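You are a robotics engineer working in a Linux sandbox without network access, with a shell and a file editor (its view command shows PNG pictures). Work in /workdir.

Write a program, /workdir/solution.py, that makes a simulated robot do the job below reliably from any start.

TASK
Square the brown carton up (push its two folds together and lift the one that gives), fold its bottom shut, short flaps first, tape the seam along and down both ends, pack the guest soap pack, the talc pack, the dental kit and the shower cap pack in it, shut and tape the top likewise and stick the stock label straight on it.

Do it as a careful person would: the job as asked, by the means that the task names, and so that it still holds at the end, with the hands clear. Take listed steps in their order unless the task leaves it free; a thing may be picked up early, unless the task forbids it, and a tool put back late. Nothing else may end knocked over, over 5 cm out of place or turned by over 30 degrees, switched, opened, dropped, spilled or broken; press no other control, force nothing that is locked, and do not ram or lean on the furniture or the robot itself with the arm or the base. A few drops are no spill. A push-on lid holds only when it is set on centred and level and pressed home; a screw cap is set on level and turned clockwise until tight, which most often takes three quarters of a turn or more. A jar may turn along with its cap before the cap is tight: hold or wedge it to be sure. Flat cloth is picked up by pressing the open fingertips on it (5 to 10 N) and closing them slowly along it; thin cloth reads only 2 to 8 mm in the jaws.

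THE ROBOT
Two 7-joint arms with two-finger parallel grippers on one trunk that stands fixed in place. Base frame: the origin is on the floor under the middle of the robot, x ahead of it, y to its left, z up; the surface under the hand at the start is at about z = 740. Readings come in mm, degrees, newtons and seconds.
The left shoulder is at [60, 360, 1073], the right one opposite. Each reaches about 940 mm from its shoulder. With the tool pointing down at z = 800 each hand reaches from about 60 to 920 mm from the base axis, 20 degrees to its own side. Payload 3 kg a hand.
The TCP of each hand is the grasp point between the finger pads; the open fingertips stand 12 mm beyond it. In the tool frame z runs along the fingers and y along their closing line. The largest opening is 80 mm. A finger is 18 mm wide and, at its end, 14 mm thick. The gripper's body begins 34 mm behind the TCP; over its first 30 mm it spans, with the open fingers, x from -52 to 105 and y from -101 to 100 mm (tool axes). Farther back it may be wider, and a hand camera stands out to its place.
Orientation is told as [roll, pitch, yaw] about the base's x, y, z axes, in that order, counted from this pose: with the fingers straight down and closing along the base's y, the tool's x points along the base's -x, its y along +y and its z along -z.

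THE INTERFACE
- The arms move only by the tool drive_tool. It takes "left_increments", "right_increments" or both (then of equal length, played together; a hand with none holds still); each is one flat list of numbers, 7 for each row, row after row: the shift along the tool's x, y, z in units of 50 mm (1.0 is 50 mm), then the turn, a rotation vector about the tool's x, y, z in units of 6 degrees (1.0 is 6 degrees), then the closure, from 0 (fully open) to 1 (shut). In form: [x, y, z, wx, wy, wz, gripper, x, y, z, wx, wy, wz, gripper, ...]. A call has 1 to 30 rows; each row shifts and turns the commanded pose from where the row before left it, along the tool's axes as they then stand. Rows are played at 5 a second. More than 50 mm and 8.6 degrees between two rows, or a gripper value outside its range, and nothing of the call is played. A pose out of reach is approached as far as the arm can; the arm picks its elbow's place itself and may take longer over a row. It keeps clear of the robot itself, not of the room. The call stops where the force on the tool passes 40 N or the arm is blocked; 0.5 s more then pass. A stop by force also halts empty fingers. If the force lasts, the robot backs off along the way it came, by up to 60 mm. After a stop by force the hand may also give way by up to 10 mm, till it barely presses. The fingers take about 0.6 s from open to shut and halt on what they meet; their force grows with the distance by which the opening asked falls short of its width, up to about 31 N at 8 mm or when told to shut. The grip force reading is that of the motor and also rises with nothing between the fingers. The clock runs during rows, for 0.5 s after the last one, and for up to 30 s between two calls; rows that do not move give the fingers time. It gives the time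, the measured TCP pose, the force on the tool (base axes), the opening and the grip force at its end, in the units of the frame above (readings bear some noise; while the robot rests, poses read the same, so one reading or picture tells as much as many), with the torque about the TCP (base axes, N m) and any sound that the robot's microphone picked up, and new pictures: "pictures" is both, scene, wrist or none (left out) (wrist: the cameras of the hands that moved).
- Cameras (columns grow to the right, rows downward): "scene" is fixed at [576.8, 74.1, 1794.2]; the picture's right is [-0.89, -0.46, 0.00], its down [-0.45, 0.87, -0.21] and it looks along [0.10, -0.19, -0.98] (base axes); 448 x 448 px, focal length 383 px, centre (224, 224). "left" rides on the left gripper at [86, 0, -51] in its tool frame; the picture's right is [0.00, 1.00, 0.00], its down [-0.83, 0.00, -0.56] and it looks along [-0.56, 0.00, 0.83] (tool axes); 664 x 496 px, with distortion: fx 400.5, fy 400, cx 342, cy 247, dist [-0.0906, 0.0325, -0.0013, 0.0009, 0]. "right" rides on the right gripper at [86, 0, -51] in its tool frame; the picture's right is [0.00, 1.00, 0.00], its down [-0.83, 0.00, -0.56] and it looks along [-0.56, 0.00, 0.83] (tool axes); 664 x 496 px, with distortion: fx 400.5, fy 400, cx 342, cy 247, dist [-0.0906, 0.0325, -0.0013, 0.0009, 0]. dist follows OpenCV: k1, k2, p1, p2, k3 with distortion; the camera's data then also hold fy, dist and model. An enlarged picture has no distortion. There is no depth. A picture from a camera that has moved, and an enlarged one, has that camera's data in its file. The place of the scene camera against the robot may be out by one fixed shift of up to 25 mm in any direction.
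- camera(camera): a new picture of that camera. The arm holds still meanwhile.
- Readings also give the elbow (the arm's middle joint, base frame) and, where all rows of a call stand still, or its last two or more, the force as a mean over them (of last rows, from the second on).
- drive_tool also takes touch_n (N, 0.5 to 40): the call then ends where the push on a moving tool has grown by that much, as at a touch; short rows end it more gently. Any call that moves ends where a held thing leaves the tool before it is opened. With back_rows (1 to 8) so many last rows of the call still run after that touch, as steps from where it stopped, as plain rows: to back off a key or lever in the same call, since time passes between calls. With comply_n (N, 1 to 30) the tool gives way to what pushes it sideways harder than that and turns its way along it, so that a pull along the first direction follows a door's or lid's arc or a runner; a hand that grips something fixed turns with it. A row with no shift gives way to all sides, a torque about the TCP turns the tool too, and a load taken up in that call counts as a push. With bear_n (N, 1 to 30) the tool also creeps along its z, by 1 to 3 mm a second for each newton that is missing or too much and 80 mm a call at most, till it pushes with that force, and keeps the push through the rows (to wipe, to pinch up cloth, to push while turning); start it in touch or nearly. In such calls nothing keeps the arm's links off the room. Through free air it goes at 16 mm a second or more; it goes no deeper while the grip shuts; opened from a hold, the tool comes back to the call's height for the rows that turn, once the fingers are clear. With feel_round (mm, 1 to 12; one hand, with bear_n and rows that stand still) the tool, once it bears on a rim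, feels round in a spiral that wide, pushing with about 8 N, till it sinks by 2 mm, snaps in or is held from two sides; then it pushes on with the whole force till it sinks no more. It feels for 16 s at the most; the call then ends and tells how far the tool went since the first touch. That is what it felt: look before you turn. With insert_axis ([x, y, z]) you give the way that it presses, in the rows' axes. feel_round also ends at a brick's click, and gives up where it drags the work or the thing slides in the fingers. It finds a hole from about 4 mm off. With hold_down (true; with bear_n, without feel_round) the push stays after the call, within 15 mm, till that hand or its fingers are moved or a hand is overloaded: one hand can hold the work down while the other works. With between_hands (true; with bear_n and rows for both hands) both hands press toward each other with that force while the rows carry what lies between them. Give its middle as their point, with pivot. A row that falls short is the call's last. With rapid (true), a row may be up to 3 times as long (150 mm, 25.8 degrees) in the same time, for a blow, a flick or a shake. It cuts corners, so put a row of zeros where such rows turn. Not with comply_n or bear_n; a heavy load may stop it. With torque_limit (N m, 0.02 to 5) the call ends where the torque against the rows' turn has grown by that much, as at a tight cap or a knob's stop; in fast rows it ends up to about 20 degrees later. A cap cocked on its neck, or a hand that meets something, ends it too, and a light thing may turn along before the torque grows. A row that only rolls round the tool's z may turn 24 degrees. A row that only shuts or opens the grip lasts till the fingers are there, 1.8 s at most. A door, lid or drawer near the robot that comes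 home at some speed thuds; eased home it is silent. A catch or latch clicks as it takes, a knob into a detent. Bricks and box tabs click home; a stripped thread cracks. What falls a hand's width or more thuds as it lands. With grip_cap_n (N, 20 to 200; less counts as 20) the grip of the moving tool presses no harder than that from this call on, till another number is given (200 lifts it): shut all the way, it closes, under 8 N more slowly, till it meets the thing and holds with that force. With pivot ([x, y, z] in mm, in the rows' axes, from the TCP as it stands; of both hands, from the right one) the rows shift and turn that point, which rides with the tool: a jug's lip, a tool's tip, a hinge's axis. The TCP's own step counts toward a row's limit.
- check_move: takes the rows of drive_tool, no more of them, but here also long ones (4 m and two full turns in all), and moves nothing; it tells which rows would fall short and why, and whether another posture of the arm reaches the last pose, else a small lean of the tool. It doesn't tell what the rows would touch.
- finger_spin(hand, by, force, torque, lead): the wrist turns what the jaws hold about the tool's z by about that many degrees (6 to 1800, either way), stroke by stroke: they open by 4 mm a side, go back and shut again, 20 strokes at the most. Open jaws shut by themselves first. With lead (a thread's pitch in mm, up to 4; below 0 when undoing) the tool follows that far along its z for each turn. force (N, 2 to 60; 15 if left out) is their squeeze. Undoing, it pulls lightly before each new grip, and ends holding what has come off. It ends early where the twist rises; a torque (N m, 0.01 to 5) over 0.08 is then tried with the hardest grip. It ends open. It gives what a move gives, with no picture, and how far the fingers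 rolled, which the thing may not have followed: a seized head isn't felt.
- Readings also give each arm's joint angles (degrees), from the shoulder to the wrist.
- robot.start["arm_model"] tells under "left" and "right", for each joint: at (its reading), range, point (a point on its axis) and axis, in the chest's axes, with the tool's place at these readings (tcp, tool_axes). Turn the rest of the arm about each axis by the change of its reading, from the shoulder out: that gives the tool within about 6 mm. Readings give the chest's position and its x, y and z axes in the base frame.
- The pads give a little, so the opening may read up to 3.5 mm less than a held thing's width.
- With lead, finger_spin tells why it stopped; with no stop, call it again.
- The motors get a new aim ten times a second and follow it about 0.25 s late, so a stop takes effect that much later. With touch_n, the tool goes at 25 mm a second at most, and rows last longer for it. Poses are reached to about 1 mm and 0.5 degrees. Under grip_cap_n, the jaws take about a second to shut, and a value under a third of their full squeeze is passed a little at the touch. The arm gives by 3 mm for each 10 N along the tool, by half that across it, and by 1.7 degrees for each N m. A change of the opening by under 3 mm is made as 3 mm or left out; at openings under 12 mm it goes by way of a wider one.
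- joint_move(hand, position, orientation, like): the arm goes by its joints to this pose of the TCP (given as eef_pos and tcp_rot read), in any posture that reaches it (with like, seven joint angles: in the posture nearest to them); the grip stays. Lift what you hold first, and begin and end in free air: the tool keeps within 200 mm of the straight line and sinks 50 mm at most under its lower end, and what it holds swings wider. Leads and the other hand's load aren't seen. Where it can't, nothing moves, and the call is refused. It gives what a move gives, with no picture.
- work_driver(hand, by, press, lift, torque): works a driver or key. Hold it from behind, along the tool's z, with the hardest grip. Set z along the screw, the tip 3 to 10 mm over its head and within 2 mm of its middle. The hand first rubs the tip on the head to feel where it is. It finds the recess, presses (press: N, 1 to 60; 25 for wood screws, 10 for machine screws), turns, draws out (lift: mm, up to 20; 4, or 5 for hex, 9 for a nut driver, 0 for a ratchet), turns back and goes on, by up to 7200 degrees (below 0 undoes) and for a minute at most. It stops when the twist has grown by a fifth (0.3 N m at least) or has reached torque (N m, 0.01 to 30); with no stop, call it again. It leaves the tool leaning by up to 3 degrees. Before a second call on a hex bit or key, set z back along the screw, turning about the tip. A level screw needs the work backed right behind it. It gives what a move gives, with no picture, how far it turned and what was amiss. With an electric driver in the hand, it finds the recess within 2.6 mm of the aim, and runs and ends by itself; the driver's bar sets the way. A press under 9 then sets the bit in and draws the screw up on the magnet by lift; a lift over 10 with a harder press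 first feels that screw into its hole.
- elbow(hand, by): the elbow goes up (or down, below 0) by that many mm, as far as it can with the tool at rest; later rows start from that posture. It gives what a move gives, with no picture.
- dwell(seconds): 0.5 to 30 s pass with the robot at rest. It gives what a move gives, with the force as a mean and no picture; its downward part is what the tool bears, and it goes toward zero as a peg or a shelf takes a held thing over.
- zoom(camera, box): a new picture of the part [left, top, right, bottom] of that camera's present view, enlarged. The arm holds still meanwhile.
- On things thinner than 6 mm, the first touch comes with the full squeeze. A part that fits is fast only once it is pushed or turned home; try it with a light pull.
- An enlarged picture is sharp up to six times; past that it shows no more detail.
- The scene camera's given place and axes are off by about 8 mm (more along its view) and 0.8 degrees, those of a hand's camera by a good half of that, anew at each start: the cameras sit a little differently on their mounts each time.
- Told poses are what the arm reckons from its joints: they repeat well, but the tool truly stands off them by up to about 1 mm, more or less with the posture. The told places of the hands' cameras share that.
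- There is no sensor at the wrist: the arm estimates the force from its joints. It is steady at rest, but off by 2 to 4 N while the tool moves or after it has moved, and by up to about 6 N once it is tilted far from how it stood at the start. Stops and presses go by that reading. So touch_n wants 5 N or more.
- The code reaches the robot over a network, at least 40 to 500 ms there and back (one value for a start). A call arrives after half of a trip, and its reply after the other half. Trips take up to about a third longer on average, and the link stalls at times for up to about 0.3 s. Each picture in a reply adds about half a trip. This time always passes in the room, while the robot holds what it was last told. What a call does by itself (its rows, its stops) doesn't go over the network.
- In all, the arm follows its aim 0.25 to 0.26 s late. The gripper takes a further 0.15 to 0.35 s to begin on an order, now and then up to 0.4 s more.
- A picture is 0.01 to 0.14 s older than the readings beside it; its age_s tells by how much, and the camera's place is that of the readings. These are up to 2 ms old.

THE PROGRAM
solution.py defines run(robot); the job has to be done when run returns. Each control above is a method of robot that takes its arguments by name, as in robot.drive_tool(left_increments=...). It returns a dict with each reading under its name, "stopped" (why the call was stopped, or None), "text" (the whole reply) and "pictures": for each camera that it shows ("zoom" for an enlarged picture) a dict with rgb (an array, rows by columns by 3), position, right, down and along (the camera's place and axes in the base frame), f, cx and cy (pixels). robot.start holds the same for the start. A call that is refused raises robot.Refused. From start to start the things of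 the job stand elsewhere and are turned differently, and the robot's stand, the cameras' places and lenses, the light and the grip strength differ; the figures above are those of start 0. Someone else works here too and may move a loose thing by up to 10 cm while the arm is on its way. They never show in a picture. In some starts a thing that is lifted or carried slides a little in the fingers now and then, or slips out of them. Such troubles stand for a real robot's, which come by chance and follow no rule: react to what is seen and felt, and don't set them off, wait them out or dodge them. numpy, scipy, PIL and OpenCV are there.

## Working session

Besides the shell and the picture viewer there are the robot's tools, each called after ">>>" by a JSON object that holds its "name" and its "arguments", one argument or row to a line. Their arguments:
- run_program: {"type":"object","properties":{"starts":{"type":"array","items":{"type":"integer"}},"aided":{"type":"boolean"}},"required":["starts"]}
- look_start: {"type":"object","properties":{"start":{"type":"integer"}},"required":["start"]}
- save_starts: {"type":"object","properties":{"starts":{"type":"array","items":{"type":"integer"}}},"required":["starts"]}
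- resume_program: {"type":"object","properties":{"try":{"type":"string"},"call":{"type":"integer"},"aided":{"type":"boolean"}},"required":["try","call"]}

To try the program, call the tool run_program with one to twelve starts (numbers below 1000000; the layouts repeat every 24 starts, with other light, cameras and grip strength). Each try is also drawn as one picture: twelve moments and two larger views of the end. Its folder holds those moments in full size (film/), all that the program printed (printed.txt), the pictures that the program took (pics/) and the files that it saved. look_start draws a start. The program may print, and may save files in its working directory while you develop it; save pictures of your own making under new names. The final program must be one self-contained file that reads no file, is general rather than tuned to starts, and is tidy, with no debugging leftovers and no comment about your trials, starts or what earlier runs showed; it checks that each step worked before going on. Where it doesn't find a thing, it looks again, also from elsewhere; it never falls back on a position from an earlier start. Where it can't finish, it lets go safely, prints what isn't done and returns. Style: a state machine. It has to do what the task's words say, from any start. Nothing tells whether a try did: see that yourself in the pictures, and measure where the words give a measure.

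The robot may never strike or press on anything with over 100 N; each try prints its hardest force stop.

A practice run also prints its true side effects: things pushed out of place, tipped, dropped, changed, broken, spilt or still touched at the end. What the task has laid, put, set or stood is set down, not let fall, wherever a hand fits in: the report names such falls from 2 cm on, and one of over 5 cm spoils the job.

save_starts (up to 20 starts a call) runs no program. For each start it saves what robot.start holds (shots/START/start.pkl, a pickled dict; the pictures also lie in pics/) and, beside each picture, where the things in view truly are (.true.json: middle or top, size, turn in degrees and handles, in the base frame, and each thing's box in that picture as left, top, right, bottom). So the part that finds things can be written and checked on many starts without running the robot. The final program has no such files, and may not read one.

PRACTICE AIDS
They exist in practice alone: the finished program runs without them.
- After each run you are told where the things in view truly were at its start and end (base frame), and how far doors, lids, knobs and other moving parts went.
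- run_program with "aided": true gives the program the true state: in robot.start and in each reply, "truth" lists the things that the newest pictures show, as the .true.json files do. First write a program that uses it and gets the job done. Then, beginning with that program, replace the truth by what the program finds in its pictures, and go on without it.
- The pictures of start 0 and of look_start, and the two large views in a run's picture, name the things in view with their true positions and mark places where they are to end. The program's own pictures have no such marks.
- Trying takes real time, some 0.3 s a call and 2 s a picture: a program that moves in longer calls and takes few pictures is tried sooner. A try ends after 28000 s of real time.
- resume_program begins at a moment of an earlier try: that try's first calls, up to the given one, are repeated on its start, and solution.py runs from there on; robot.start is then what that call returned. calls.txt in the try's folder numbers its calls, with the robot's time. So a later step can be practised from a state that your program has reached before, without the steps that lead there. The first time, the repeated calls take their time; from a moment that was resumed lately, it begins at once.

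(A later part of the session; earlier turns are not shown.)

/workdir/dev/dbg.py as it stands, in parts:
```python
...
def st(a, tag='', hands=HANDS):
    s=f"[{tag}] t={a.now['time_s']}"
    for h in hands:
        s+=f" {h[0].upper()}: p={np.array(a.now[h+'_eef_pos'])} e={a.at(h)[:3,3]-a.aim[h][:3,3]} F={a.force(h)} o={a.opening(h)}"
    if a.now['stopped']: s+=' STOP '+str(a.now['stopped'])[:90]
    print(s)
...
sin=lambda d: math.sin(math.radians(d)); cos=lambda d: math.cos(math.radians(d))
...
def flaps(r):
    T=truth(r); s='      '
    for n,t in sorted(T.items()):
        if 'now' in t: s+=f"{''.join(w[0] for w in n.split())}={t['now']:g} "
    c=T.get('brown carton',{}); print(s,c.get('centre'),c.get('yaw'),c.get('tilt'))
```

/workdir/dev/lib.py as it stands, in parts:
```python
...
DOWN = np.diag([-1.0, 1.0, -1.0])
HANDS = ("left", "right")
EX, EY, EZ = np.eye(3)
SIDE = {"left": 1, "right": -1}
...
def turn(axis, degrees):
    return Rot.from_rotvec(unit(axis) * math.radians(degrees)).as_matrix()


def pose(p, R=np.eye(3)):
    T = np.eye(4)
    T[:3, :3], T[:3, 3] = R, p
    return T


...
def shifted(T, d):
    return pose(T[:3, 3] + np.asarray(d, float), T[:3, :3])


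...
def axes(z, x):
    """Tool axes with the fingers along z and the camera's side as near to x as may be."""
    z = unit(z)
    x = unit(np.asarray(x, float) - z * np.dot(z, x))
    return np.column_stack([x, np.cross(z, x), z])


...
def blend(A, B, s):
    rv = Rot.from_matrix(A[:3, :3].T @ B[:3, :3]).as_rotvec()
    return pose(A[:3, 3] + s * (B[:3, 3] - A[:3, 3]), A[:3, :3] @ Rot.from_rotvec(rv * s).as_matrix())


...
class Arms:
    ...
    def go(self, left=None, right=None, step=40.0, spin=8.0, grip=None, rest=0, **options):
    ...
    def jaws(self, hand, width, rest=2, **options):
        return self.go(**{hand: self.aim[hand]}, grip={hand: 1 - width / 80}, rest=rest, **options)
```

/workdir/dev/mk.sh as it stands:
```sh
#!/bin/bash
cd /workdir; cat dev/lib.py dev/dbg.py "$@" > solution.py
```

>>> {"name": "resume_program", "arguments": {
  "try": "015_start6",
  "call": 33,
  "aided": true
}}

```text
start 6: the program ran to its end; ended at 94 s after 13 calls; force stops 0; side effects: none; picture: runs/018_start6/film.png
truly, at the start (base frame, mm): brown carton middle [594.0, -94.0, 742.0], turned -78.0 degrees; guest soap pack middle [638.0, 109.0, 756.0], turned 29.0 degrees; brown carton inside top [551.0, -104.0, 818.0], turned -78.0 degrees; talc pack middle [518.0, 127.0, 757.0], turned -121.0 degrees; dental kit middle [556.0, 240.0, 754.0], turned -16.0 degrees; shower cap pack middle [693.0, 293.0, 754.0], turned 89.0 degrees; stock label middle [818.0, 93.0, 815.0], turned -61.0 degrees; brown carton back bottom flap middle [538.0, -259.0, 751.0], turned to 0.0 degrees (shut 90.0, open 0.0); brown carton back wall middle [625.0, -241.0, 751.0], turned to 178.0 degrees (shut 90.0, open 0.0); brown carton front bottom flap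 middle [508.0, -113.0, 742.0], turned to 0.0 degrees (shut 90.0, open 0.0); brown carton left bottom flap middle [504.0, -78.0, 748.0], turned to 0.0 degrees (shut 90.0, open 0.0); brown carton left wall middle [587.0, -60.0, 748.0], turned to 2.0 degrees (shut 90.0, open 0.0); brown carton back top flap middle [712.0, -223.0, 751.0], turned to 0.0 degrees (shut 90.0, open 0.0); brown carton front top flap middle [681.0, -76.0, 742.0], turned to 0.0 degrees (shut 90.0, open 0.0); brown carton left top flap middle [670.0, -43.0, 748.0], turned to 0.0 degrees (shut 90.0, open 0.0); blue tape gun middle [701.0, -497.0, 769.0], turned 4.0 degrees
truly, at the end (base frame, mm): brown carton middle [503.0, -171.0, 866.0], turned -89.0 degrees; guest soap pack middle [638.0, 109.0, 756.0], turned 29.0 degrees; brown carton inside top [580.0, -170.0, 911.0], turned -89.0 degrees; talc pack middle [512.0, 132.0, 757.0], turned -113.0 degrees; shower cap pack middle [693.0, 293.0, 754.0], turned 89.0 degrees; stock label middle [818.0, 93.0, 815.0], turned -61.0 degrees; brown carton right bottom flap middle [582.0, -282.0, 951.0], turned to -0.0 degrees (shut 90.0, open 0.0); brown carton left bottom flap middle [577.0, -58.0, 951.0], turned to 0.0 degrees (shut 90.0, open 0.0); brown carton right wall middle [582.0, -282.0, 866.0], turned to 89.5 degrees (shut 90.0, open 0.0); brown carton left wall middle [577.0, -58.0, 866.0], turned to 89.5 degrees (shut 90.0, open 0.0); brown carton back bottom flap middle [657.0, -169.0, 955.0], turned to 0.0 degrees (shut 90.0, open 0.0); brown carton front bottom flap middle [503.0, -171.0, 955.0], turned to 0.4 degrees (shut 90.0, open 0.0); brown carton right top flap middle [582.0, -282.0, 782.0], turned to -0.0 degrees (shut 90.0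, open 0.0); brown carton left top flap middle [577.0, -58.0, 782.0], turned to 0.0 degrees (shut 90.0, open 0.0); brown carton back wall middle [657.0, -169.0, 866.0], turned to 90.5 degrees (shut 90.0, open 0.0); brown carton back top flap middle [656.0, -169.0, 778.0], turned to 0.8 degrees (shut 90.0, open 0.0)
truly, parts that move: brown carton back bottom flap turns from 90 (shut) to 0 (open) degrees: 0 at the start, 0 to 0 on the way, 0 at the end; brown carton back wall turns from 90 (shut) to 0 (open) degrees: 178 at the start, 89.2 to 178 on the way, 90.5 at the end; brown carton front bottom flap turns from 90 (shut) to 0 (open) degrees: 0 at the start, 0 to 0.4 on the way, 0.4 at the end; brown carton left bottom flap turns from 90 (shut) to 0 (open) degrees: 0 at the start, 0 to 0 on the way, 0 at the end; brown carton left wall turns from 90 (shut) to 0 (open) degrees: 2 at the start, 2 to 90.8 on the way, 89.5 at the end; brown carton back top flap turns from 90 (shut) to 0 (open) degrees: 0 at the start, 0 to 1 on the way, 0.8 at the end; brown carton front top flap turns from 90 (shut) to 0 (open) degrees: 0 at the start, 0 to 0.4 on the way, 0.4 at the end; brown carton left top flap turns from 90 (shut) to 0 (open) degrees: 0 at the start, 0 to 0 on the way, 0 at the end
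0 ltf=0 lw=90 rbf=-0 rtf=-0 rw=90  [569.0, -99.0, 821.0] -89.0 0
[turned] t=84.5 L: p=[578.2 -43.9 899. ] e=[ 0.3  4.1 -1. ] F=[-1.4  8.2 -0. ] o=48.0 R: p=[ 582.7 -295.9  899.1] e=[ 0.6 -3.9 -0.9] F=[-1.4 -6.6 -0.5] o=48.0
      bbf=0 btf=0 bw=90.5 fbf=0.4 lbf=0 ltf=0 lw=89.5 rbf=-0 rtf=-0 rw=89.5  [503.0, -171.0, 899.0] -89.0 91
[872] t=86.5 L: p=[578.3 -44.1 870.8] e=[ 0.4  3.9 -1.2] F=[-1.   7.7  1.7] o=48.0 R: p=[ 582.7 -296.1  871.1] e=[ 0.6 -4.1 -0.9] F=[-1.9 -9.2 -0.9] o=48.0
[868] t=87.8 L: p=[578.3 -44.1 867.4] e=[ 0.4  3.9 -0.6] F=[-1.3  8.2  3.7] o=48.0 R: p=[ 582.7 -296.3  867.4] e=[ 0.6 -4.3 -0.6] F=[-2.1 -9.8 -0.7] o=48.0
[866] t=89.1 L: p=[578.4 -44.4 866.9] e=[0.5 3.6 0.9] F=[-0.6  8.4  7.3] o=48.0 R: p=[ 582.6 -296.4  866.7] e=[ 0.5 -4.4  0.7] F=[-2.6 -9.8  3.6] o=48.0
[free] t=91.0 L: p=[576.6 -19.3 865.9] e=[-0.8 -0.3 -0.1] F=[-1.2 -2.6 -0.3] o=48.0 R: p=[ 582.8 -320.6  865.6] e=[ 0.2  0.4 -0.4] F=[-1.9  1.4 -1.3] o=48.0
      btf=0.8 bw=90.5 fbf=0.4 ftf=0.4 lbf=0 ltf=0 lw=89.5 rbf=-0 rtf=-0 rw=89.5  [503.0, -171.0, 866.0] -89.0 90
     TEXT left hand out of reach, approached as far as the arm can: row 3 (row 3: joint 7 at its end (1 is at the shoulder); short by 5.0 mm and 0.0 degrees) / right hand out of reach, approached as far as the arm can: row 3 (row 3: joint 7 at its end (1 is at the shoulder); short by 17.0 mm and 0.0 degrees)
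     SHORT left 117 0 [-28.2, 39.2, 52.1, 119.9, 89.3, 55.6, 119.0]
     SHORT right 129 0 [19.9, 40.6, -46.1, 115.1, 88.4, 123.4, 118.7]
[free] t=93.5 L: p=[577.4  -2.2 970.6] e=[0. 0. 0.] F=[-0.8 -0.5 -0.4] o=48.0 R: p=[ 583.4 -334.5  959.1] e=[0. 0. 0.] F=[-1.7 -1.  -0.1] o=48.0
      bbf=0 btf=0.8 bw=90.5 fbf=0.4 lbf=0 ltf=0 lw=89.5 rbf=-0 rtf=-0 rw=89.5  [503.0, -171.0, 866.0] -89.0 90
brown carton right bottom flap [582.0, -282.0, 951.0] [582.0, -282.0, 913.0]
brown carton left bottom flap [577.0, -58.0, 951.0] [577.0, -58.0, 913.0]
brown carton right wall [582.0, -282.0, 866.0] [507.0, -281.0, 866.0]
brown carton left wall [577.0, -58.0, 866.0] [652.0, -59.0, 866.0]
brown carton back bottom flap [657.0, -169.0, 955.0] [657.0, -169.0, 917.0]
brown carton front bottom flap [503.0, -171.0, 955.0] [503.0, -171.0, 917.0]
brown carton right top flap [582.0, -282.0, 782.0] [582.0, -282.0, 820.0]
brown carton left top flap [577.0, -58.0, 782.0] [577.0, -58.0, 820.0]
brown carton back wall [657.0, -169.0, 866.0] [657.0, -279.0, 866.0]
brown carton back top flap [656.0, -169.0, 778.0] [657.0, -169.0, 816.0]
```

```bash
cd /workdir; cat > dev/e12.py <<'E'
def run(robot):
    a=Arms(robot)
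    u=turn(EZ,-89)@EX; O=np.array([580,-170,913.])
    def hand(h,ang,rho,off=12):
        n=u if h=='left' else -u
        R=axes(n*sin(25)-EZ*cos(25),-np.cross(EZ,u))
        tip=np.array([0,47*np.sign(R[:,1]@n),8])
        p=O-110*n+rho*(n*sin(ang)+EZ*cos(ang))+off*(-n*cos(ang)+EZ*sin(ang))
        return pose(p-R@tip,R)
    rho=lambda t: np.interp(t,[0,60,90,135],[58,48,42,36])
    a.go(**{h:shifted(a.aim[h],[0,SIDE[h]*60,0]) for h in HANDS})
    a.go(**{h:hand(h,0,90,90) for h in HANDS},grip={'left':0,'right':0})
    a.go(**{h:hand(h,0,58,25) for h in HANDS}); st(a,'ready')
    last=0
    for t in (0,20,45,70,90,110,125,135,145):
        a.go(**{h:[hand(h,s,rho(s)) for s in np.linspace(last,t,5)[1:]] for h in HANDS},step=10,rest=3,pictures='scene'); st(a,t); flaps(a.now); last=t
    a.go(**{h:[hand(h,s,rho(s)) for s in (120,100,80,60,40)] for h in HANDS},step=15,rest=3,pictures='scene'); st(a,'back'); flaps(a.now)
    robot.dwell(seconds=10); flaps(robot.camera(camera='scene'))
E
dev/mk.sh dev/e12.py; tail -4 runs/018_start6/calls.txt
```

```text
43 87.8 s drive_tool
44 89.1 s drive_tool
45 91.0 s drive_tool
46 93.5 s drive_tool
```

>>> {"name": "resume_program", "arguments": {
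  "try": "018_start6",
  "call": 45,
  "aided": true
}}

```text
start 6: the program ran to its end; ended at 133 s after 15 calls; force stops 0; side effects: none; picture: runs/019_start6/film.png
truly, at the start (base frame, mm): brown carton middle [594.0, -94.0, 742.0], turned -78.0 degrees; guest soap pack middle [638.0, 109.0, 756.0], turned 29.0 degrees; brown carton inside top [551.0, -104.0, 818.0], turned -78.0 degrees; talc pack middle [518.0, 127.0, 757.0], turned -121.0 degrees; dental kit middle [556.0, 240.0, 754.0], turned -16.0 degrees; shower cap pack middle [693.0, 293.0, 754.0], turned 89.0 degrees; stock label middle [818.0, 93.0, 815.0], turned -61.0 degrees; brown carton back bottom flap middle [538.0, -259.0, 751.0], turned to 0.0 degrees (shut 90.0, open 0.0); brown carton back wall middle [625.0, -241.0, 751.0], turned to 178.0 degrees (shut 90.0, open 0.0); brown carton front bottom flap middle [508.0, -113.0, 742.0], turned to 0.0 degrees (shut 90.0, open 0.0); brown carton left bottom flap middle [504.0, -78.0, 748.0], turned to 0.0 degrees (shut 90.0, open 0.0); brown carton left wall middle [587.0, -60.0, 748.0], turned to 2.0 degrees (shut 90.0, open 0.0); brown carton back top flap middle [712.0, -223.0, 751.0], turned to 0.0 degrees (shut 90.0, open 0.0); brown carton front top flap middle [681.0, -76.0, 742.0], turned to 0.0 degrees (shut 90.0, open 0.0); brown carton left top flap middle [670.0, -43.0, 748.0], turned to 0.0 degrees (shut 90.0, open 0.0); blue tape gun middle [701.0, -497.0, 769.0], turned 4.0 degrees
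truly, at the end (base frame, mm): brown carton middle [503.0, -172.0, 866.0], turned -89.0 degrees; guest soap pack middle [641.0, 117.0, 756.0], turned 21.0 degrees; brown carton inside top [580.0, -170.0, 911.0], turned -89.0 degrees; talc pack middle [512.0, 132.0, 757.0], turned -113.0 degrees; dental kit middle [556.0, 240.0, 754.0], turned -16.0 degrees; shower cap pack middle [693.0, 293.0, 754.0], turned 89.0 degrees; stock label middle [818.0, 93.0, 815.0], turned -61.0 degrees; brown carton right bottom flap middle [582.0, -245.0, 923.0], turned to 75.7 degrees (shut 90.0, open 0.0); brown carton left bottom flap middle [578.0, -96.0, 923.0], turned to 75.8 degrees (shut 90.0, open 0.0); brown carton right wall middle [583.0, -282.0, 866.0], turned to 89.3 degrees (shut 90.0, open 0.0); brown carton left wall middle [577.0, -59.0, 866.0], turned to 89.3 degrees (shut 90.0, open 0.0); brown carton back bottom flap middle [657.0, -170.0, 955.0], turned to 0.0 degrees (shut 90.0, open 0.0); brown carton front bottom flap middle [503.0, -172.0, 955.0], turned to 0.3 degrees (shut 90.0, open 0.0); brown carton right top flap middle [583.0, -282.0, 782.0], turned to -0.0 degrees (shut 90.0, open 0.0); brown carton left top flap middle [577.0, -59.0, 782.0], turned to 0.0 degrees (shut 90.0, open 0.0); brown carton back wall middle [657.0, -170.0, 866.0], turned to 90.7 degrees (shut 90.0, open 0.0)
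truly, parts that move: brown carton back bottom flap turns from 90 (shut) to 0 (open) degrees: 0 at the start, 0 to 0 on the way, 0 at the end; brown carton back wall turns from 90 (shut) to 0 (open) degrees: 178 at the start, 89.2 to 178 on the way, 90.7 at the end; brown carton front bottom flap turns from 90 (shut) to 0 (open) degrees: 0 at the start, 0 to 0.4 on the way, 0.3 at the end; brown carton left bottom flap turns from 90 (shut) to 0 (open) degrees: 0 at the start, 0 to 135.8 on the way, 75.8 at the end; brown carton left wall turns from 90 (shut) to 0 (open) degrees: 2 at the start, 2 to 90.8 on the way, 89.3 at the end; brown carton back top flap turns from 90 (shut) to 0 (open) degrees: 0 at the start, 0 to 1 on the way, 0.8 at the end; brown carton front top flap turns from 90 (shut) to 0 (open) degrees: 0 at the start, 0 to 0.4 on the way, 0.4 at the end; brown carton left top flap turns from 90 (shut) to 0 (open) degrees: 0 at the start, 0 to 0 on the way, 0 at the end
0, -171.0, 866.0] -89.0 90
[20] t=103.3 L: p=[577.8 -19.5 956.2] e=[0.4 2.  0.3] F=[0.1 5.3 0.1] o=79.2 R: p=[ 583.3 -320.6  956.1] e=[ 0.7 -2.1  0.2] F=[-1.9 -5.5  1.5] o=79.2
      bbf=0 btf=0.8 bw=90.7 fbf=0.3 lbf=16.6 ltf=0 lw=89.3 rbf=17.7 rtf=-0 rw=89.3  [503.0, -172.0, 866.0] -89.0 90
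[45] t=105.5 L: p=[577.9 -39.7 945.5] e=[0.1 1.6 0.9] F=[0.3 4.  1.6] o=79.5 R: p=[ 583.  -300.6  946. ] e=[ 0.8 -1.9  1.4] F=[-1.  -5.5  2.3] o=79.5
      bbf=0 bw=90.7 fbf=0.3 lbf=40.1 ltf=0 lw=89.3 rbf=40.3 rtf=-0 rw=89.3  [503.0, -171.0, 866.0] -89.0 90
[70] t=107.8 L: p=[577.9 -52.9 930.1] e=[-0.1  0.3  2.7] F=[-0.7  0.2  4.7] o=80.0 R: p=[ 582.1 -286.9  930. ] e=[ 0.1 -0.1  2.6] F=[-0.  -1.2  5.8] o=80.0
      bbf=0 bw=90.7 fbf=0.3 lbf=60.6 ltf=0 lw=89.3 rbf=61.1 rtf=-0 rw=89.3  [503.0, -171.0, 866.0] -89.0 90
[90] t=110.0 L: p=[578.1 -56.8 915.2] e=[ 0.1 -0.8  2.8] F=[-1.1 -1.9  6.5] o=80.0 R: p=[ 582.6 -283.1  914.6] e=[0.6 0.9 2.2] F=[-2.2  1.2  6.8] o=80.0
      bbf=0 bw=90.7 fbf=0.3 lbf=80.5 ltf=0 lw=89.3 rbf=81.6 rtf=-0 rw=89.3  [503.0, -171.0, 866.0] -89.0 90
[110] t=112.2 L: p=[577.8 -56.1 900.8] e=[-0.2 -1.   2.6] F=[-0.3 -3.6  4.3] o=80.0 R: p=[ 582.2 -283.4  899.8] e=[0.2 1.5 1.6] F=[0.2 1.2 5.9] o=80.0
      bbf=0 bw=90.7 fbf=0.3 lbf=101.4 ltf=0 lw=89.3 rbf=102.4 rtf=-0 rw=89.3  [503.0, -171.0, 866.0] -89.0 90
[125] t=114.4 L: p=[578.1 -53.3 891.7] e=[ 0.2 -1.8  2.9] F=[-0.8 -4.   4.5] o=80.0 R: p=[ 582.6 -286.6  890.1] e=[0.5 1.9 1.3] F=[-1.7  0.5  5.3] o=80.0
      bbf=0 bw=90.7 fbf=0.3 lbf=115.4 ltf=0 lw=89.3 rbf=116.8 rtf=-0 rw=89.3  [503.0, -171.0, 866.0] -89.0 90
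[135] t=116.6 L: p=[577.8 -49.8 885.5] e=[-0.1 -1.8  2.1] F=[-0.5 -5.   2.7] o=80.0 R: p=[ 582.4 -289.9  884.7] e=[0.3 2.1 1.3] F=[-1.2  2.2  4.3] o=80.0
      bbf=0 bw=90.7 fbf=0.3 lbf=125.6 ltf=0 lw=89.3 rbf=125.9 rtf=-0 rw=89.3  [503.0, -171.0, 866.0] -89.0 90
[145] t=118.8 L: p=[577.9 -45.5 880. ] e=[ 0.1 -1.   2.2] F=[-1.  -2.8  4.9] o=80.0 R: p=[ 582.6 -294.   879.5] e=[0.4 1.5 1.7] F=[-1.6  1.4  4.5] o=80.0
      bbf=0 bw=90.7 fbf=0.3 lbf=135.8 ltf=0 lw=89.3 rbf=135.1 rtf=-0 rw=89.3  [503.0, -172.0, 866.0] -89.0 90
[back] t=121.8 L: p=[577.7 -37.2 947.9] e=[0.  0.6 0.5] F=[ 0.4 -2.1 -1.4] o=80.0 R: p=[ 582.  -302.7  947.9] e=[-0.3 -0.5  0.5] F=[-1.   0.3  0.2] o=80.0
      bbf=0 bw=90.7 fbf=0.3 lbf=75.8 ltf=0 lw=89.3 rbf=75.7 rtf=-0 rw=89.3  [503.0, -172.0, 866.0] -89.0 90
      bbf=0 bw=90.7 fbf=0.3 lbf=75.8 ltf=0 lw=89.3 rbf=75.7 rtf=-0 rw=89.3  [503.0, -172.0, 866.0] -89.0 90
```

```bash
cd /workdir; cat > dev/e13.py <<'E'
def run(robot):
    a=Arms(robot)
    u=turn(EZ,-89)@EX; O=np.array([580,-170,913.])
    def hand(h,ang,rho,off=12):
        n=u if h=='left' else -u
        t=np.interp(ang,[135,165],[25,12])
        R=axes(n*sin(t)-EZ*cos(t),-np.cross(EZ,u))
        tip=np.array([0,47*np.sign(R[:,1]@n),8])
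        p=O-110*n+rho*(n*sin(ang)+EZ*cos(ang))+off*(-n*cos(ang)+EZ*sin(ang))
        return pose(p-R@tip,R)
    rho=lambda t: np.interp(t,[0,60,90,135],[58,48,42,36])
    last=145
    for t in (155,162,170,178):
        a.go(**{h:[hand(h,s,rho(s)) for s in np.linspace(last,t,5)[1:]] for h in HANDS},step=10,rest=3,pictures='scene'); st(a,t); flaps(a.now); last=t
    a.go(**{h:[hand(h,s,rho(s)) for s in (160,140,120,100,80,60,40)] for h in HANDS},step=15,rest=3,pictures='scene'); st(a,'back'); flaps(a.now)
    a.go(**{h:shifted(a.aim[h],[0,SIDE[h]*60,100]) for h in HANDS},pictures='both'); flaps(a.now)
E
dev/mk.sh dev/e13.py; tail -5 runs/019_start6/calls.txt
```

```text
56 116.6 s drive_tool
57 118.8 s drive_tool
58 121.8 s drive_tool
59 132.6 s dwell
60 132.8 s camera
```

>>> {"name": "resume_program", "arguments": {
  "try": "019_start6",
  "call": 57,
  "aided": true
}}

```text
start 6: the program ran to its end; ended at 133 s after 6 calls; force stops 0; side effects: none; picture: runs/020_start6/film.png
truly, at the start (base frame, mm): brown carton middle [594.0, -94.0, 742.0], turned -78.0 degrees; guest soap pack middle [638.0, 109.0, 756.0], turned 29.0 degrees; brown carton inside top [551.0, -104.0, 818.0], turned -78.0 degrees; talc pack middle [518.0, 127.0, 757.0], turned -121.0 degrees; dental kit middle [556.0, 240.0, 754.0], turned -16.0 degrees; shower cap pack middle [693.0, 293.0, 754.0], turned 89.0 degrees; stock label middle [818.0, 93.0, 815.0], turned -61.0 degrees; brown carton back bottom flap middle [538.0, -259.0, 751.0], turned to 0.0 degrees (shut 90.0, open 0.0); brown carton back wall middle [625.0, -241.0, 751.0], turned to 178.0 degrees (shut 90.0, open 0.0); brown carton front bottom flap middle [508.0, -113.0, 742.0], turned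 to 0.0 degrees (shut 90.0, open 0.0); brown carton left bottom flap middle [504.0, -78.0, 748.0], turned to 0.0 degrees (shut 90.0, open 0.0); brown carton left wall middle [587.0, -60.0, 748.0], turned to 2.0 degrees (shut 90.0, open 0.0); brown carton back top flap middle [712.0, -223.0, 751.0], turned to 0.0 degrees (shut 90.0, open 0.0); brown carton front top flap middle [681.0, -76.0, 742.0], turned to 0.0 degrees (shut 90.0, open 0.0); brown carton left top flap middle [670.0, -43.0, 748.0], turned to 0.0 degrees (shut 90.0, open 0.0); blue tape gun middle [701.0, -497.0, 769.0], turned 4.0 degrees
truly, at the end (base frame, mm): brown carton middle [503.0, -171.0, 866.0], turned -89.0 degrees; guest soap pack middle [641.0, 117.0, 756.0], turned 21.0 degrees; brown carton inside top [580.0, -169.0, 911.0], turned -89.0 degrees; talc pack middle [512.0, 132.0, 757.0], turned -113.0 degrees; dental kit middle [556.0, 240.0, 754.0], turned -16.0 degrees; shower cap pack middle [693.0, 293.0, 754.0], turned 89.0 degrees; stock label middle [818.0, 93.0, 815.0], turned -61.0 degrees; brown carton left bottom flap middle [577.0, -96.0, 906.0], turned to 100.6 degrees (shut 90.0, open 0.0); brown carton right bottom flap middle [582.0, -244.0, 907.0], turned to 100.0 degrees (shut 90.0, open 0.0); brown carton left wall middle [577.0, -58.0, 866.0], turned to 89.3 degrees (shut 90.0, open 0.0); brown carton right wall middle [582.0, -282.0, 866.0], turned to 89.3 degrees (shut 90.0, open 0.0); brown carton back bottom flap middle [656.0, -169.0, 955.0], turned to 0.0 degrees (shut 90.0, open 0.0); brown carton front bottom flap middle [503.0, -171.0, 955.0], turned to 0.3 degrees (shut 90.0, open 0.0); brown carton back wall middle [656.0, -169.0, 866.0], turned to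 90.7 degrees (shut 90.0, open 0.0); brown carton left top flap middle [577.0, -58.0, 782.0], turned to 0.0 degrees (shut 90.0, open 0.0); brown carton right top flap middle [582.0, -282.0, 782.0], turned to -0.0 degrees (shut 90.0, open 0.0)
truly, parts that move: brown carton back bottom flap turns from 90 (shut) to 0 (open) degrees: 0 at the start, 0 to 0 on the way, 0 at the end; brown carton back wall turns from 90 (shut) to 0 (open) degrees: 178 at the start, 90.5 to 178 on the way, 90.7 at the end; brown carton front bottom flap turns from 90 (shut) to 0 (open) degrees: 0 at the start, 0 to 0.4 on the way, 0.3 at the end; brown carton left bottom flap turns from 90 (shut) to 0 (open) degrees: 0 at the start, 0 to 172 on the way, 100.6 at the end; brown carton left wall turns from 90 (shut) to 0 (open) degrees: 2 at the start, 2 to 89.5 on the way, 89.3 at the end; brown carton back top flap turns from 90 (shut) to 0 (open) degrees: 0 at the start, 0 to 0.8 on the way, 0.7 at the end; brown carton front top flap turns from 90 (shut) to 0 (open) degrees: 0 at the start, 0 to 0.4 on the way, 0.4 at the end; brown carton left top flap turns from 90 (shut) to 0 (open) degrees: 0 at the start, 0 to 0 on the way, 0 at the end
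[155] t=121.0 L: p=[577.5 -37.9 879.1] e=[-0.2  0.9 -0.8] F=[ 0.5 -4.1  2.9] o=80.0 R: p=[ 582.3 -301.1  879.3] e=[ 0.   0.1 -0.6] F=[0.1 2.2 4.1] o=80.0
      bbf=0 btf=0.6 bw=90.7 fbf=0.3 lbf=150.7 ltf=0 lw=89.3 rbf=148.3 rtf=-0 rw=89.3  [503.0, -171.0, 866.0] -89.0 90
[162] t=123.2 L: p=[577.1 -33.4 877.8] e=[-0.5  1.6 -1.6] F=[ 0.8 -5.   1.8] o=80.0 R: p=[ 582.6 -305.5  878.2] e=[ 0.2 -0.5 -1.2] F=[-1.4  2.2  3.5] o=80.0
      bbf=0 btf=0.6 bw=90.9 fbf=0.3 lbf=158.6 ltf=0 lw=89.1 rbf=156.2 rtf=-0 rw=89.1  [503.0, -171.0, 866.0] -89.0 90
[170] t=125.4 L: p=[577.7 -29.1 876.6] e=[ 0.1  1.4 -1.1] F=[ 0.  -5.1  1.8] o=80.0 R: p=[ 582.2 -310.2  876.7] e=[-0.2 -0.7 -1. ] F=[-1.5  3.   3.8] o=80.0
      bbf=0 btf=0.6 bw=90.7 fbf=0.3 lbf=164.7 ltf=0 lw=89.3 rbf=163 rtf=-0 rw=89.3  [503.0, -171.0, 866.0] -89.0 90
[178] t=127.6 L: p=[577.3 -24.9 875.1] e=[-0.2  0.7 -0.4] F=[-0.4 -7.3  3.2] o=80.0 R: p=[ 582.7 -314.6  874.7] e=[ 0.2 -0.2 -0.8] F=[-1.6  5.6  4.3] o=80.0
      bbf=0 btf=0.7 bw=90.7 fbf=0.3 lbf=172 ltf=0 lw=89.3 rbf=172 rtf=-0 rw=89.3  [503.0, -171.0, 866.0] -89.0 90
[back] t=131.1 L: p=[577.4 -36.5 945.2] e=[-0.3  1.3 -2.2] F=[ 0.5 -2.9 -0.8] o=80.0 R: p=[ 581.9 -303.2  945.8] e=[-0.4 -1.  -1.6] F=[-2.1  0.5  0.3] o=80.0
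      bbf=0 bw=90.7 fbf=0.3 ftf=0.4 lbf=100.6 ltf=0 lw=89.3 rbf=100 rtf=-0 rw=89.3  [503.0, -171.0, 866.0] -89.0 90
      bbf=0 bw=90.7 fbf=0.3 lbf=100.6 ltf=0 lw=89.3 rbf=100 rtf=-0 rw=89.3  [503.0, -171.0, 866.0] -89.0 90
```

```bash
cd /workdir; cat > dev/e14.py <<'E'
def run(robot):
    a=Arms(robot)
    C=pose([580,-170,740],turn(EZ,-89)); C2=pose([600,-170,740],turn(EZ,-180))
    H=pose([0,77,236],axes(-EZ,EX))
    a.go(left=pose([560,200,1050],DOWN),right=shifted(C@H,[0,0,70]),grip={'right':.5})
    a.go(right=C@H,step=20); a.jaws('right',0); st(a,'pinched')
    a.go(right=[blend(C,C2,s)@H for s in np.linspace(0,1,13)[1:]],rest=2); st(a,'turned')
    a.jaws('right',40); a.go(right=shifted(a.aim['right'],[0,0,70]),pictures='scene'); flaps(a.now)
    O=np.array([600,-170,917.])
    def hand(h,ang,rho,off):
        n=-EY*SIDE[h]
        R=axes(-EZ,n)
        p=O-75*n+rho*(n*sin(ang)+EZ*cos(ang))+off*(-n*cos(ang)+EZ*sin(ang))
        return pose(p-R@[0,0,6],axes(-EZ,-n))
    a.go(**{h:hand(h,0,120,-20) for h in HANDS},grip={'left':.5,'right':.5}); st(a,'above')
    a.go(**{h:hand(h,0,60,-20) for h in HANDS},step=20); st(a,'in')
    last=0
    for t in (-20,-45,-70,-90,-110):
        a.go(**{h:[hand(h,s,60,-9) for s in np.linspace(last,t,5)[1:]] for h in HANDS},step=10,rest=3,pictures='scene'); st(a,t); flaps(a.now); last=t
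        if a.now['stopped']: break
    a.go(**{h:[hand(h,s,60,-12) for s in np.linspace(last,0,8)[1:]] for h in HANDS},step=15,rest=3,pictures='scene'); st(a,'back'); flaps(a.now)
E
dev/mk.sh dev/e14.py; tail -2 runs/020_start6/calls.txt
```

```text
62 131.1 s drive_tool
63 132.4 s drive_tool
```

>>> {"name": "resume_program", "arguments": {
  "try": "020_start6",
  "call": 63,
  "aided": true
}}

```text
start 6: the program ran to its end; ended at 167 s after 14 calls; force stops 0; side effects: none; picture: runs/021_start6/film.png
truly, at the start (base frame, mm): brown carton middle [594.0, -94.0, 742.0], turned -78.0 degrees; guest soap pack middle [638.0, 109.0, 756.0], turned 29.0 degrees; brown carton inside top [551.0, -104.0, 818.0], turned -78.0 degrees; talc pack middle [518.0, 127.0, 757.0], turned -121.0 degrees; dental kit middle [556.0, 240.0, 754.0], turned -16.0 degrees; shower cap pack middle [693.0, 293.0, 754.0], turned 89.0 degrees; stock label middle [818.0, 93.0, 815.0], turned -61.0 degrees; brown carton back bottom flap middle [538.0, -259.0, 751.0], turned to 0.0 degrees (shut 90.0, open 0.0); brown carton back wall middle [625.0, -241.0, 751.0], turned to 178.0 degrees (shut 90.0, open 0.0); brown carton front bottom flap middle [508.0, -113.0, 742.0], turned to 0.0 degrees (shut 90.0, open 0.0); brown carton left bottom flap middle [504.0, -78.0, 748.0], turned to 0.0 degrees (shut 90.0, open 0.0); brown carton left wall middle [587.0, -60.0, 748.0], turned to 2.0 degrees (shut 90.0, open 0.0); brown carton back top flap middle [712.0, -223.0, 751.0], turned to 0.0 degrees (shut 90.0, open 0.0); brown carton front top flap middle [681.0, -76.0, 742.0], turned to 0.0 degrees (shut 90.0, open 0.0); brown carton left top flap middle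 [670.0, -43.0, 748.0], turned to 0.0 degrees (shut 90.0, open 0.0); blue tape gun middle [701.0, -497.0, 769.0], turned 4.0 degrees
truly, at the end (base frame, mm): brown carton middle [600.0, -94.0, 866.0], turned 180.0 degrees; guest soap pack middle [641.0, 117.0, 756.0], turned 21.0 degrees; brown carton inside top [600.0, -170.0, 911.0], turned 180.0 degrees; talc pack middle [512.0, 132.0, 757.0], turned -113.0 degrees; dental kit middle [556.0, 240.0, 754.0], turned -16.0 degrees; shower cap pack middle [693.0, 293.0, 754.0], turned 89.0 degrees; stock label middle [818.0, 93.0, 815.0], turned -61.0 degrees; brown carton front bottom flap middle [600.0, -62.0, 938.0], turned to -57.0 degrees (shut 90.0, open 0.0); brown carton back bottom flap middle [598.0, -279.0, 938.0], turned to -57.6 degrees (shut 90.0, open 0.0); brown carton back wall middle [598.0, -247.0, 866.0], turned to 90.7 degrees (shut 90.0, open 0.0); brown carton right bottom flap middle [525.0, -171.0, 907.0], turned to 99.8 degrees (shut 90.0, open 0.0); brown carton left bottom flap middle [673.0, -170.0, 906.0], turned to 100.4 degrees (shut 90.0, open 0.0); brown carton left wall middle [711.0, -171.0, 866.0], turned to 89.3 degrees (shut 90.0, open 0.0); brown carton right wall middle [487.0, -170.0, 866.0], turned to 89.3 degrees (shut 90.0, open 0.0); brown carton back top flap middle [598.0, -247.0, 778.0], turned to 0.1 degrees (shut 90.0, open 0.0); brown carton front top flap middle [600.0, -94.0, 778.0], turned to 0.6 degrees (shut 90.0, open 0.0)
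truly, parts that move: brown carton back bottom flap turns from 90 (shut) to 0 (open) degrees: 0 at the start, -109.4 to 0 on the way, -57.6 at the end; brown carton back wall turns from 90 (shut) to 0 (open) degrees: 178 at the start, 90 to 178 on the way, 90.7 at the end; brown carton front bottom flap turns from 90 (shut) to 0 (open) degrees: 0 at the start, -108.6 to 0.3 on the way, -57 at the end; brown carton left bottom flap turns from 90 (shut) to 0 (open) degrees: 0 at the start, 0 to 172 on the way, 100.4 at the end; brown carton left wall turns from 90 (shut) to 0 (open) degrees: 2 at the start, 2 to 90 on the way, 89.3 at the end; brown carton back top flap turns from 90 (shut) to 0 (open) degrees: 0 at the start, 0 to 0.7 on the way, 0.1 at the end; brown carton front top flap turns from 90 (shut) to 0 (open) degrees: 0 at the start, 0 to 0.6 on the way, 0.6 at the end; brown carton left top flap turns from 90 (shut) to 0 (open) degrees: 0 at the start, 0 to 0 on the way, 0 at the end
0.0 R: p=[ 656.2 -168.3  975.8] e=[-0.8  0.4 -0.2] F=[-1.4 -0.5  1.3] o=3.2
[turned] t=142.8 L: p=[ 559.4  199.9 1050.6] e=[-0.6 -0.1  0.6] F=[-0.9 -0.4 -0.4] o=80.0 R: p=[ 599.5 -247.1  975.8] e=[-0.5 -0.1 -0.2] F=[-0.   0.2  0.8] o=3.2
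      bbf=0 btf=0.3 bw=90.2 fbf=0.3 lbf=100.5 ltf=0 lw=89.8 rbf=99.9 rw=89.8  [599.0, -93.0, 866.0] -180.0 90
     TEXT left hand out of reach, approached as far as the arm can: row 12 (row 12: the arm would meet the other arm; short by 18.0 mm and 5.0 degrees)
     SHORT left 18 5 [1.2, 43.4, 57.1, 78.8, -36.6, 77.1, -25.8]
[above] t=149.3 L: p=[ 596.9  -97.5 1043.1] e=[0. 0. 0.] F=[-1.1  0.8  0.4] o=40.0 R: p=[ 600.1 -225.2 1043.5] e=[0. 0. 0.] F=[-1.9 -0.3  1.2] o=40.2
[in] t=151.8 L: p=[ 599.7 -114.9  983.3] e=[-0.3  0.1  0.3] F=[ 0.1 -0.2  0.7] o=40.0 R: p=[ 600.1 -225.1  983.1] e=[ 0.1 -0.1  0.1] F=[-0.6 -0.3  1.4] o=40.2
[-20] t=154.2 L: p=[598.9 -85.7 983.7] e=[-1.1 -2.8  1.2] F=[-0.2 -7.7  0.6] o=40.0 R: p=[ 600.1 -254.5  983.5] e=[0.1 2.6 1. ] F=[-1.7  8.4  2. ] o=40.2
      bbf=-18.3 btf=0.3 bw=90 fbf=-18.2 ftf=0.5 lbf=100.4 lw=90 rbf=99.9 rw=90  [599.0, -93.0, 867.0] 180.0 90
[-45] t=156.4 L: p=[598.9 -60.9 973.9] e=[-1.1 -2.   2.1] F=[-0.7 -6.8  3.2] o=40.0 R: p=[ 600.1 -278.7  974.2] e=[0.1 2.4 2.4] F=[-1.4  6.8  4.2] o=40.2
      bbf=-43.6 btf=0.2 bw=90.1 fbf=-44.4 ftf=0.5 lbf=100.4 lw=89.9 rbf=99.9 rw=89.9  [599.0, -94.0, 866.0] 180.0 90
[-70] t=158.6 L: p=[599.1 -43.5 954.6] e=[-0.9 -1.8  2.6] F=[ 0.5 -6.2  4. ] o=40.0 R: p=[ 600.7 -296.8  954.9] e=[0.7 1.5 2.9] F=[-0.6  4.7  5.5] o=40.2
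      bbf=-68.1 btf=0.3 bw=90.1 fbf=-68.2 ftf=0.4 lbf=100.4 lw=89.8 rbf=99.9 rw=89.8  [599.0, -94.0, 866.0] 180.0 90
[-90] t=160.8 L: p=[599.3 -36.2 934.5] e=[-0.7 -1.2  2.5] F=[-0.9 -4.9  4.6] o=40.0 R: p=[ 600.5 -304.1  935.3] e=[0.5 0.9 3.3] F=[-0.4  2.6  6.7] o=40.0
      bbf=-86.5 btf=0.3 bw=90.2 fbf=-87 ftf=0.4 lbf=100.4 lw=89.8 rbf=99.8 rw=89.8  [599.0, -94.0, 866.0] 180.0 90
[-110] t=163.0 L: p=[600.  -36.5 914.7] e=[ 0.  -1.   3.8] F=[ 0.3 -1.8  6.3] o=40.0 R: p=[ 600.5 -304.2  914.8] e=[0.5 0.3 3.9] F=[-0.1  0.1  7.3] o=40.0
      bbf=-109.4 btf=0.3 bw=90.5 fbf=-108.6 ftf=0.3 lbf=100.4 lw=89.5 rbf=99.8 rw=89.5  [600.0, -94.0, 866.0] 180.0 90
[back] t=167.2 L: p=[ 599.7 -107.2  983.4] e=[-0.3 -0.2  0.4] F=[-1.2 -0.3  0.3] o=40.0 R: p=[ 599.7 -233.5  983.4] e=[-0.3 -0.5  0.4] F=[-0.9 -1.1  1.2] o=40.2
      bbf=-57.6 btf=0.1 bw=90.7 fbf=-57 ftf=0.6 lbf=100.4 lw=89.3 rbf=99.8 rw=89.3  [600.0, -94.0, 866.0] 180.0 90
```

```bash
cd /workdir; cat > dev/e15.py <<'E'
def run(robot):
    a=Arms(robot)
    O=np.array([600,-170,917.])
    def hand(h,ang,rho,off):
        n=-EY*SIDE[h]; t=np.interp(ang,[-57,30],[70,40])
        R=axes(n*sin(t)-EZ*cos(t),-n-EZ*.5)
        p=O-75*n+rho*(n*sin(ang)+EZ*cos(ang))+off*(-n*cos(ang)+EZ*sin(ang))
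        return pose(p-R@[0,0,4],R)
    a.go(**{h:shifted(a.aim[h],[0,SIDE[h]*110,30]) for h in HANDS},grip={'left':.2,'right':.2})
    a.go(**{h:[hand(h,-57,115,20),hand(h,-57,62,20)] for h in HANDS}); st(a,'in')
    last=-57
    for t in (-20,20,60,88):
        a.go(**{h:[hand(h,s,np.interp(s,[0,80],[62,45]),14) for s in np.linspace(last,t,7)[1:]] for h in HANDS},step=12,rest=3,pictures='scene'); st(a,t); flaps(a.now); last=t
    def back(): a.go(**{h:[hand(h,s,50,14) for s in (70,50,30,10)] for h in HANDS},step=15,rest=2,pictures='scene'); st(a,'back'); flaps(a.now)
    back()
    a.go(**{h:[hand(h,s,45,14) for s in (30,50,70,88)] for h in HANDS},step=12,rest=2)
    robot.dwell(seconds=30); flaps(robot.camera(camera='scene'))
    back()
    a.go(**{h:shifted(a.aim[h],[0,SIDE[h]*150,80]) for h in HANDS})
    R=axes([sin(20),0,-cos(20)],-EX)
    hold=lambda z: pose(np.array([515,-170,z])-R@[0,0,9],R)
    a.go(left=hold(1010),grip={'left':.2})
    for z,g in ((960,.25),(940,.4),(930,.5),(924,.5),(920,.5)):
        a.go(left=hold(z),grip={'left':g},step=8,rest=2,pictures='scene'); st(a,z,['left']); flaps(a.now)
E
dev/mk.sh dev/e15.py; tail -2 runs/021_start6/calls.txt
```

```text
76 163.0 s drive_tool
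77 167.2 s drive_tool
```

>>> {"name": "resume_program", "arguments": {
  "try": "021_start6",
  "call": 77,
  "aided": true
}}

```text
start 6: the program ran to its end; ended at 230 s after 18 calls; force stops 6, the hardest at 58 N; side effects: none; picture: runs/022_start6/film.png
truly, at the start (base frame, mm): brown carton middle [594.0, -94.0, 742.0], turned -78.0 degrees; guest soap pack middle [638.0, 109.0, 756.0], turned 29.0 degrees; brown carton inside top [551.0, -104.0, 818.0], turned -78.0 degrees; talc pack middle [518.0, 127.0, 757.0], turned -121.0 degrees; dental kit middle [556.0, 240.0, 754.0], turned -16.0 degrees; shower cap pack middle [693.0, 293.0, 754.0], turned 89.0 degrees; stock label middle [818.0, 93.0, 815.0], turned -61.0 degrees; brown carton back bottom flap middle [538.0, -259.0, 751.0], turned to 0.0 degrees (shut 90.0, open 0.0); brown carton back wall middle [625.0, -241.0, 751.0], turned to 178.0 degrees (shut 90.0, open 0.0); brown carton front bottom flap middle [508.0, -113.0, 742.0], turned to 0.0 degrees (shut 90.0, open 0.0); brown carton left bottom flap middle [504.0, -78.0, 748.0], turned to 0.0 degrees (shut 90.0, open 0.0); brown carton left wall middle [587.0, -60.0, 748.0], turned to 2.0 degrees (shut 90.0, open 0.0); brown carton back top flap middle [712.0, -223.0, 751.0], turned to 0.0 degrees (shut 90.0, open 0.0); brown carton front top flap middle [681.0, -76.0, 742.0], turned to 0.0 degrees (shut 90.0, open 0.0); brown carton left top flap middle [670.0, -43.0, 748.0], turned to 0.0 degrees (shut 90.0, open 0.0); blue tape gun middle [701.0, -497.0, 769.0], turned 4.0 degrees
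truly, at the end (base frame, mm): brown carton middle [648.0, -121.0, 866.0], turned -179.0 degrees; guest soap pack middle [641.0, 117.0, 756.0], turned 21.0 degrees; brown carton inside top [648.0, -197.0, 911.0], turned -179.0 degrees; talc pack middle [512.0, 132.0, 757.0], turned -113.0 degrees; dental kit middle [556.0, 240.0, 754.0], turned -16.0 degrees; shower cap pack middle [693.0, 293.0, 754.0], turned 89.0 degrees; stock label middle [818.0, 93.0, 815.0], turned -61.0 degrees; brown carton right bottom flap middle [571.0, -200.0, 907.0], turned to 99.5 degrees (shut 90.0, open 0.0); brown carton right wall middle [533.0, -199.0, 866.0], turned to 87.4 degrees (shut 90.0, open 0.0); brown carton right top flap middle [533.0, -198.0, 782.0], turned to -0.0 degrees (shut 90.0, open 0.0); brown carton front bottom flap middle [647.0, -95.0, 945.0], turned to -42.7 degrees (shut 90.0, open 0.0); brown carton back bottom flap middle [643.0, -301.0, 944.0], turned to -44.6 degrees (shut 90.0, open 0.0); brown carton back wall middle [643.0, -274.0, 866.0], turned to 92.6 degrees (shut 90.0, open 0.0); brown carton front top flap middle [648.0, -121.0, 778.0], turned to 0.5 degrees (shut 90.0, open 0.0); brown carton left bottom flap middle [719.0, -195.0, 907.0], turned to 99.7 degrees (shut 90.0, open 0.0); brown carton back top flap middle [643.0, -274.0, 778.0], turned to 0.3 degrees (shut 90.0, open 0.0)
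truly, parts that move: brown carton back bottom flap turns from 90 (shut) to 0 (open) degrees: 0 at the start, -109.4 to 0 on the way, -44.6 at the end; brown carton back wall turns from 90 (shut) to 0 (open) degrees: 178 at the start, 90 to 178 on the way, 92.6 at the end; brown carton front bottom flap turns from 90 (shut) to 0 (open) degrees: 0 at the start, -108.6 to 0.3 on the way, -42.7 at the end; brown carton left bottom flap turns from 90 (shut) to 0 (open) degrees: 0 at the start, 0 to 100.6 on the way, 99.7 at the end; brown carton left wall turns from 90 (shut) to 0 (open) degrees: 2 at the start, 2 to 90 on the way, 87.4 at the end; brown carton back top flap turns from 90 (shut) to 0 (open) degrees: 0 at the start, 0 to 0.7 on the way, 0.3 at the end; brown carton front top flap turns from 90 (shut) to 0 (open) degrees: 0 at the start, 0 to 0.6 on the way, 0.5 at the end; brown carton left top flap turns from 90 (shut) to 0 (open) degrees: 0 at the start, 0 to 0 on the way, 0 at the end
  0.6] o=64.0 R: p=[ 604.9 -267.7  981.5] e=[0. 0. 0.] F=[-1.3 -6.2 -0.4] o=64.2 STOP stopped in row 4 (right hand): the force on the tool passed its limit at 48 N (the reading
      bbf=-34.2 btf=0.1 bw=92.6 fbf=-29.1 ftf=0.6 lbf=100.1 lw=87.4 rbf=99.6 rw=87.4  [646.0, -100.0, 921.0] 179.0 88
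[88] t=179.3 L: p=[611.2 -81.4 965.3] e=[0. 0. 0.] F=[ 0.8  3.5 -2.4] o=64.0 R: p=[ 607.4 -268.   976. ] e=[0. 0. 0.] F=[-1.2 -5.9  2. ] o=64.2 STOP stopped in row 4 (right hand): the force on the tool passed its limit at 55 N (the reading
      bbf=-33.7 btf=0.1 bw=92.6 fbf=-26.6 ftf=0.6 lbf=100.1 lw=87.4 rbf=99.5 rw=87.4  [651.0, -102.0, 912.0] 179.0 86
[back] t=180.7 L: p=[612.9 -82.5 957.3] e=[0. 0. 0.] F=[-0.3  5.7 -1.5] o=64.0 R: p=[ 608.1 -268.7  970.8] e=[0. 0. 0.] F=[-1.5 -6.8  0.8] o=64.2 STOP stopped in row 3 (right hand): the force on the tool passed its limit at 55 N (the reading
      bbf=-34 btf=0.1 bw=92.6 fbf=-25.4 ftf=0.6 lbf=100.1 lw=87.4 rbf=99.5 rw=87.4  [653.0, -104.0, 905.0] 179.0 86
      bbf=-32.5 btf=0.1 bw=92.6 fbf=-25.9 ftf=0.5 lbf=100 rbf=99.5 rtf=-0 rw=87.4  [650.0, -102.0, 907.0] 179.0 86
[back] t=214.3 L: p=[614.2 -81.8 952.6] e=[0. 0. 0.] F=[-0.7  4.6 -1.4] o=64.0 R: p=[ 608.1 -267.8  965.8] e=[0. 0. 0.] F=[-0.9 -6.9  0.2] o=64.0 STOP stopped in row 3 (right hand): the force on the tool passed its limit at 58 N (the reading
      bbf=-32.9 btf=0.1 bw=92.6 fbf=-24.8 ftf=0.5 lbf=100 rbf=99.5 rtf=-0 rw=87.4  [653.0, -103.0, 901.0] 179.0 86
[960] t=222.7 L: p=[ 512.  -170.2  969.5] e=[ 0.1 -0.2  1. ] F=[-1.5 -1.   0.2] o=60.0
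      bbf=-44.6 btf=0.3 bw=92.6 fbf=-42.7 ftf=0.5 lbf=99.7 rbf=99.5 rtf=-0 rw=87.4  [648.0, -121.0, 866.0] -179.0 90
[940] t=224.5 L: p=[ 512.5 -169.8  949.8] e=[0.6 0.2 1.3] F=[-0.2 -0.8  0.7] o=48.0
      bbf=-44.6 btf=0.3 bw=92.6 fbf=-42.7 ftf=0.5 lbf=99.7 rbf=99.5 rtf=-0 rw=87.4  [648.0, -121.0, 866.0] -179.0 90
[930] t=226.8 L: p=[ 511.5 -171.4  939.3] e=[-0.4 -1.4  0.8] F=[-0.3 -1.2  1.8] o=40.0
      bbf=-44.6 btf=0.3 bw=92.6 fbf=-42.7 ftf=0.5 lbf=99.7 rbf=99.5 rtf=-0 rw=87.4  [648.0, -121.0, 866.0] -179.0 90
[924] t=228.2 L: p=[ 511.7 -170.9  933.8] e=[-0.2 -0.9  1.3] F=[-0.8 -0.5  1.8] o=40.0
      bbf=-44.6 btf=0.3 bw=92.6 fbf=-42.7 ftf=0.5 lbf=99.7 rbf=99.5 rtf=-0 rw=87.4  [648.0, -121.0, 866.0] -179.0 90
[920] t=229.6 L: p=[ 511.7 -171.1  929.3] e=[-0.2 -1.1  0.8] F=[-0.3 -0.3  1.9] o=40.0
      bbf=-44.6 btf=0.3 bw=92.6 fbf=-42.7 ftf=0.5 lbf=99.7 rbf=99.5 rtf=-0 rw=87.4  [648.0, -121.0, 866.0] -179.0 90
```

```bash
cd /workdir; python3 - <<'E'
s=open('dev/e15.py').read()
s=s.replace("""    a.go(**{h:shifted(a.aim[h],[0,SIDE[h]*110,30]) for h in HANDS},grip={'left':.2,'right':.2})
    a.go(**{h:[hand(h,-57,115,20),hand(h,-57,62,20)] for h in HANDS}); st(a,'in')
    last=-57
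    for t in (-20,20,60,88):""","""    a.go(**{h:[hand(h,0,130,80),hand(h,0,62,25)] for h in HANDS},grip={'left':.2,'right':.2}); st(a,'in')
    last=0
    for t in (45,88):""").replace("[70,40]","[40,40]")
open('dev/e15.py','w').write(s)
E
dev/mk.sh dev/e15.py; sed -n 64,71p runs/021_start6/calls.txt
```

```text
64 135.9 s drive_tool
65 137.4 s drive_tool
66 139.2 s drive_tool
67 142.8 s drive_tool
68 144.5 s drive_tool
69 145.6 s drive_tool
70 149.3 s drive_tool
71 151.8 s drive_tool
```

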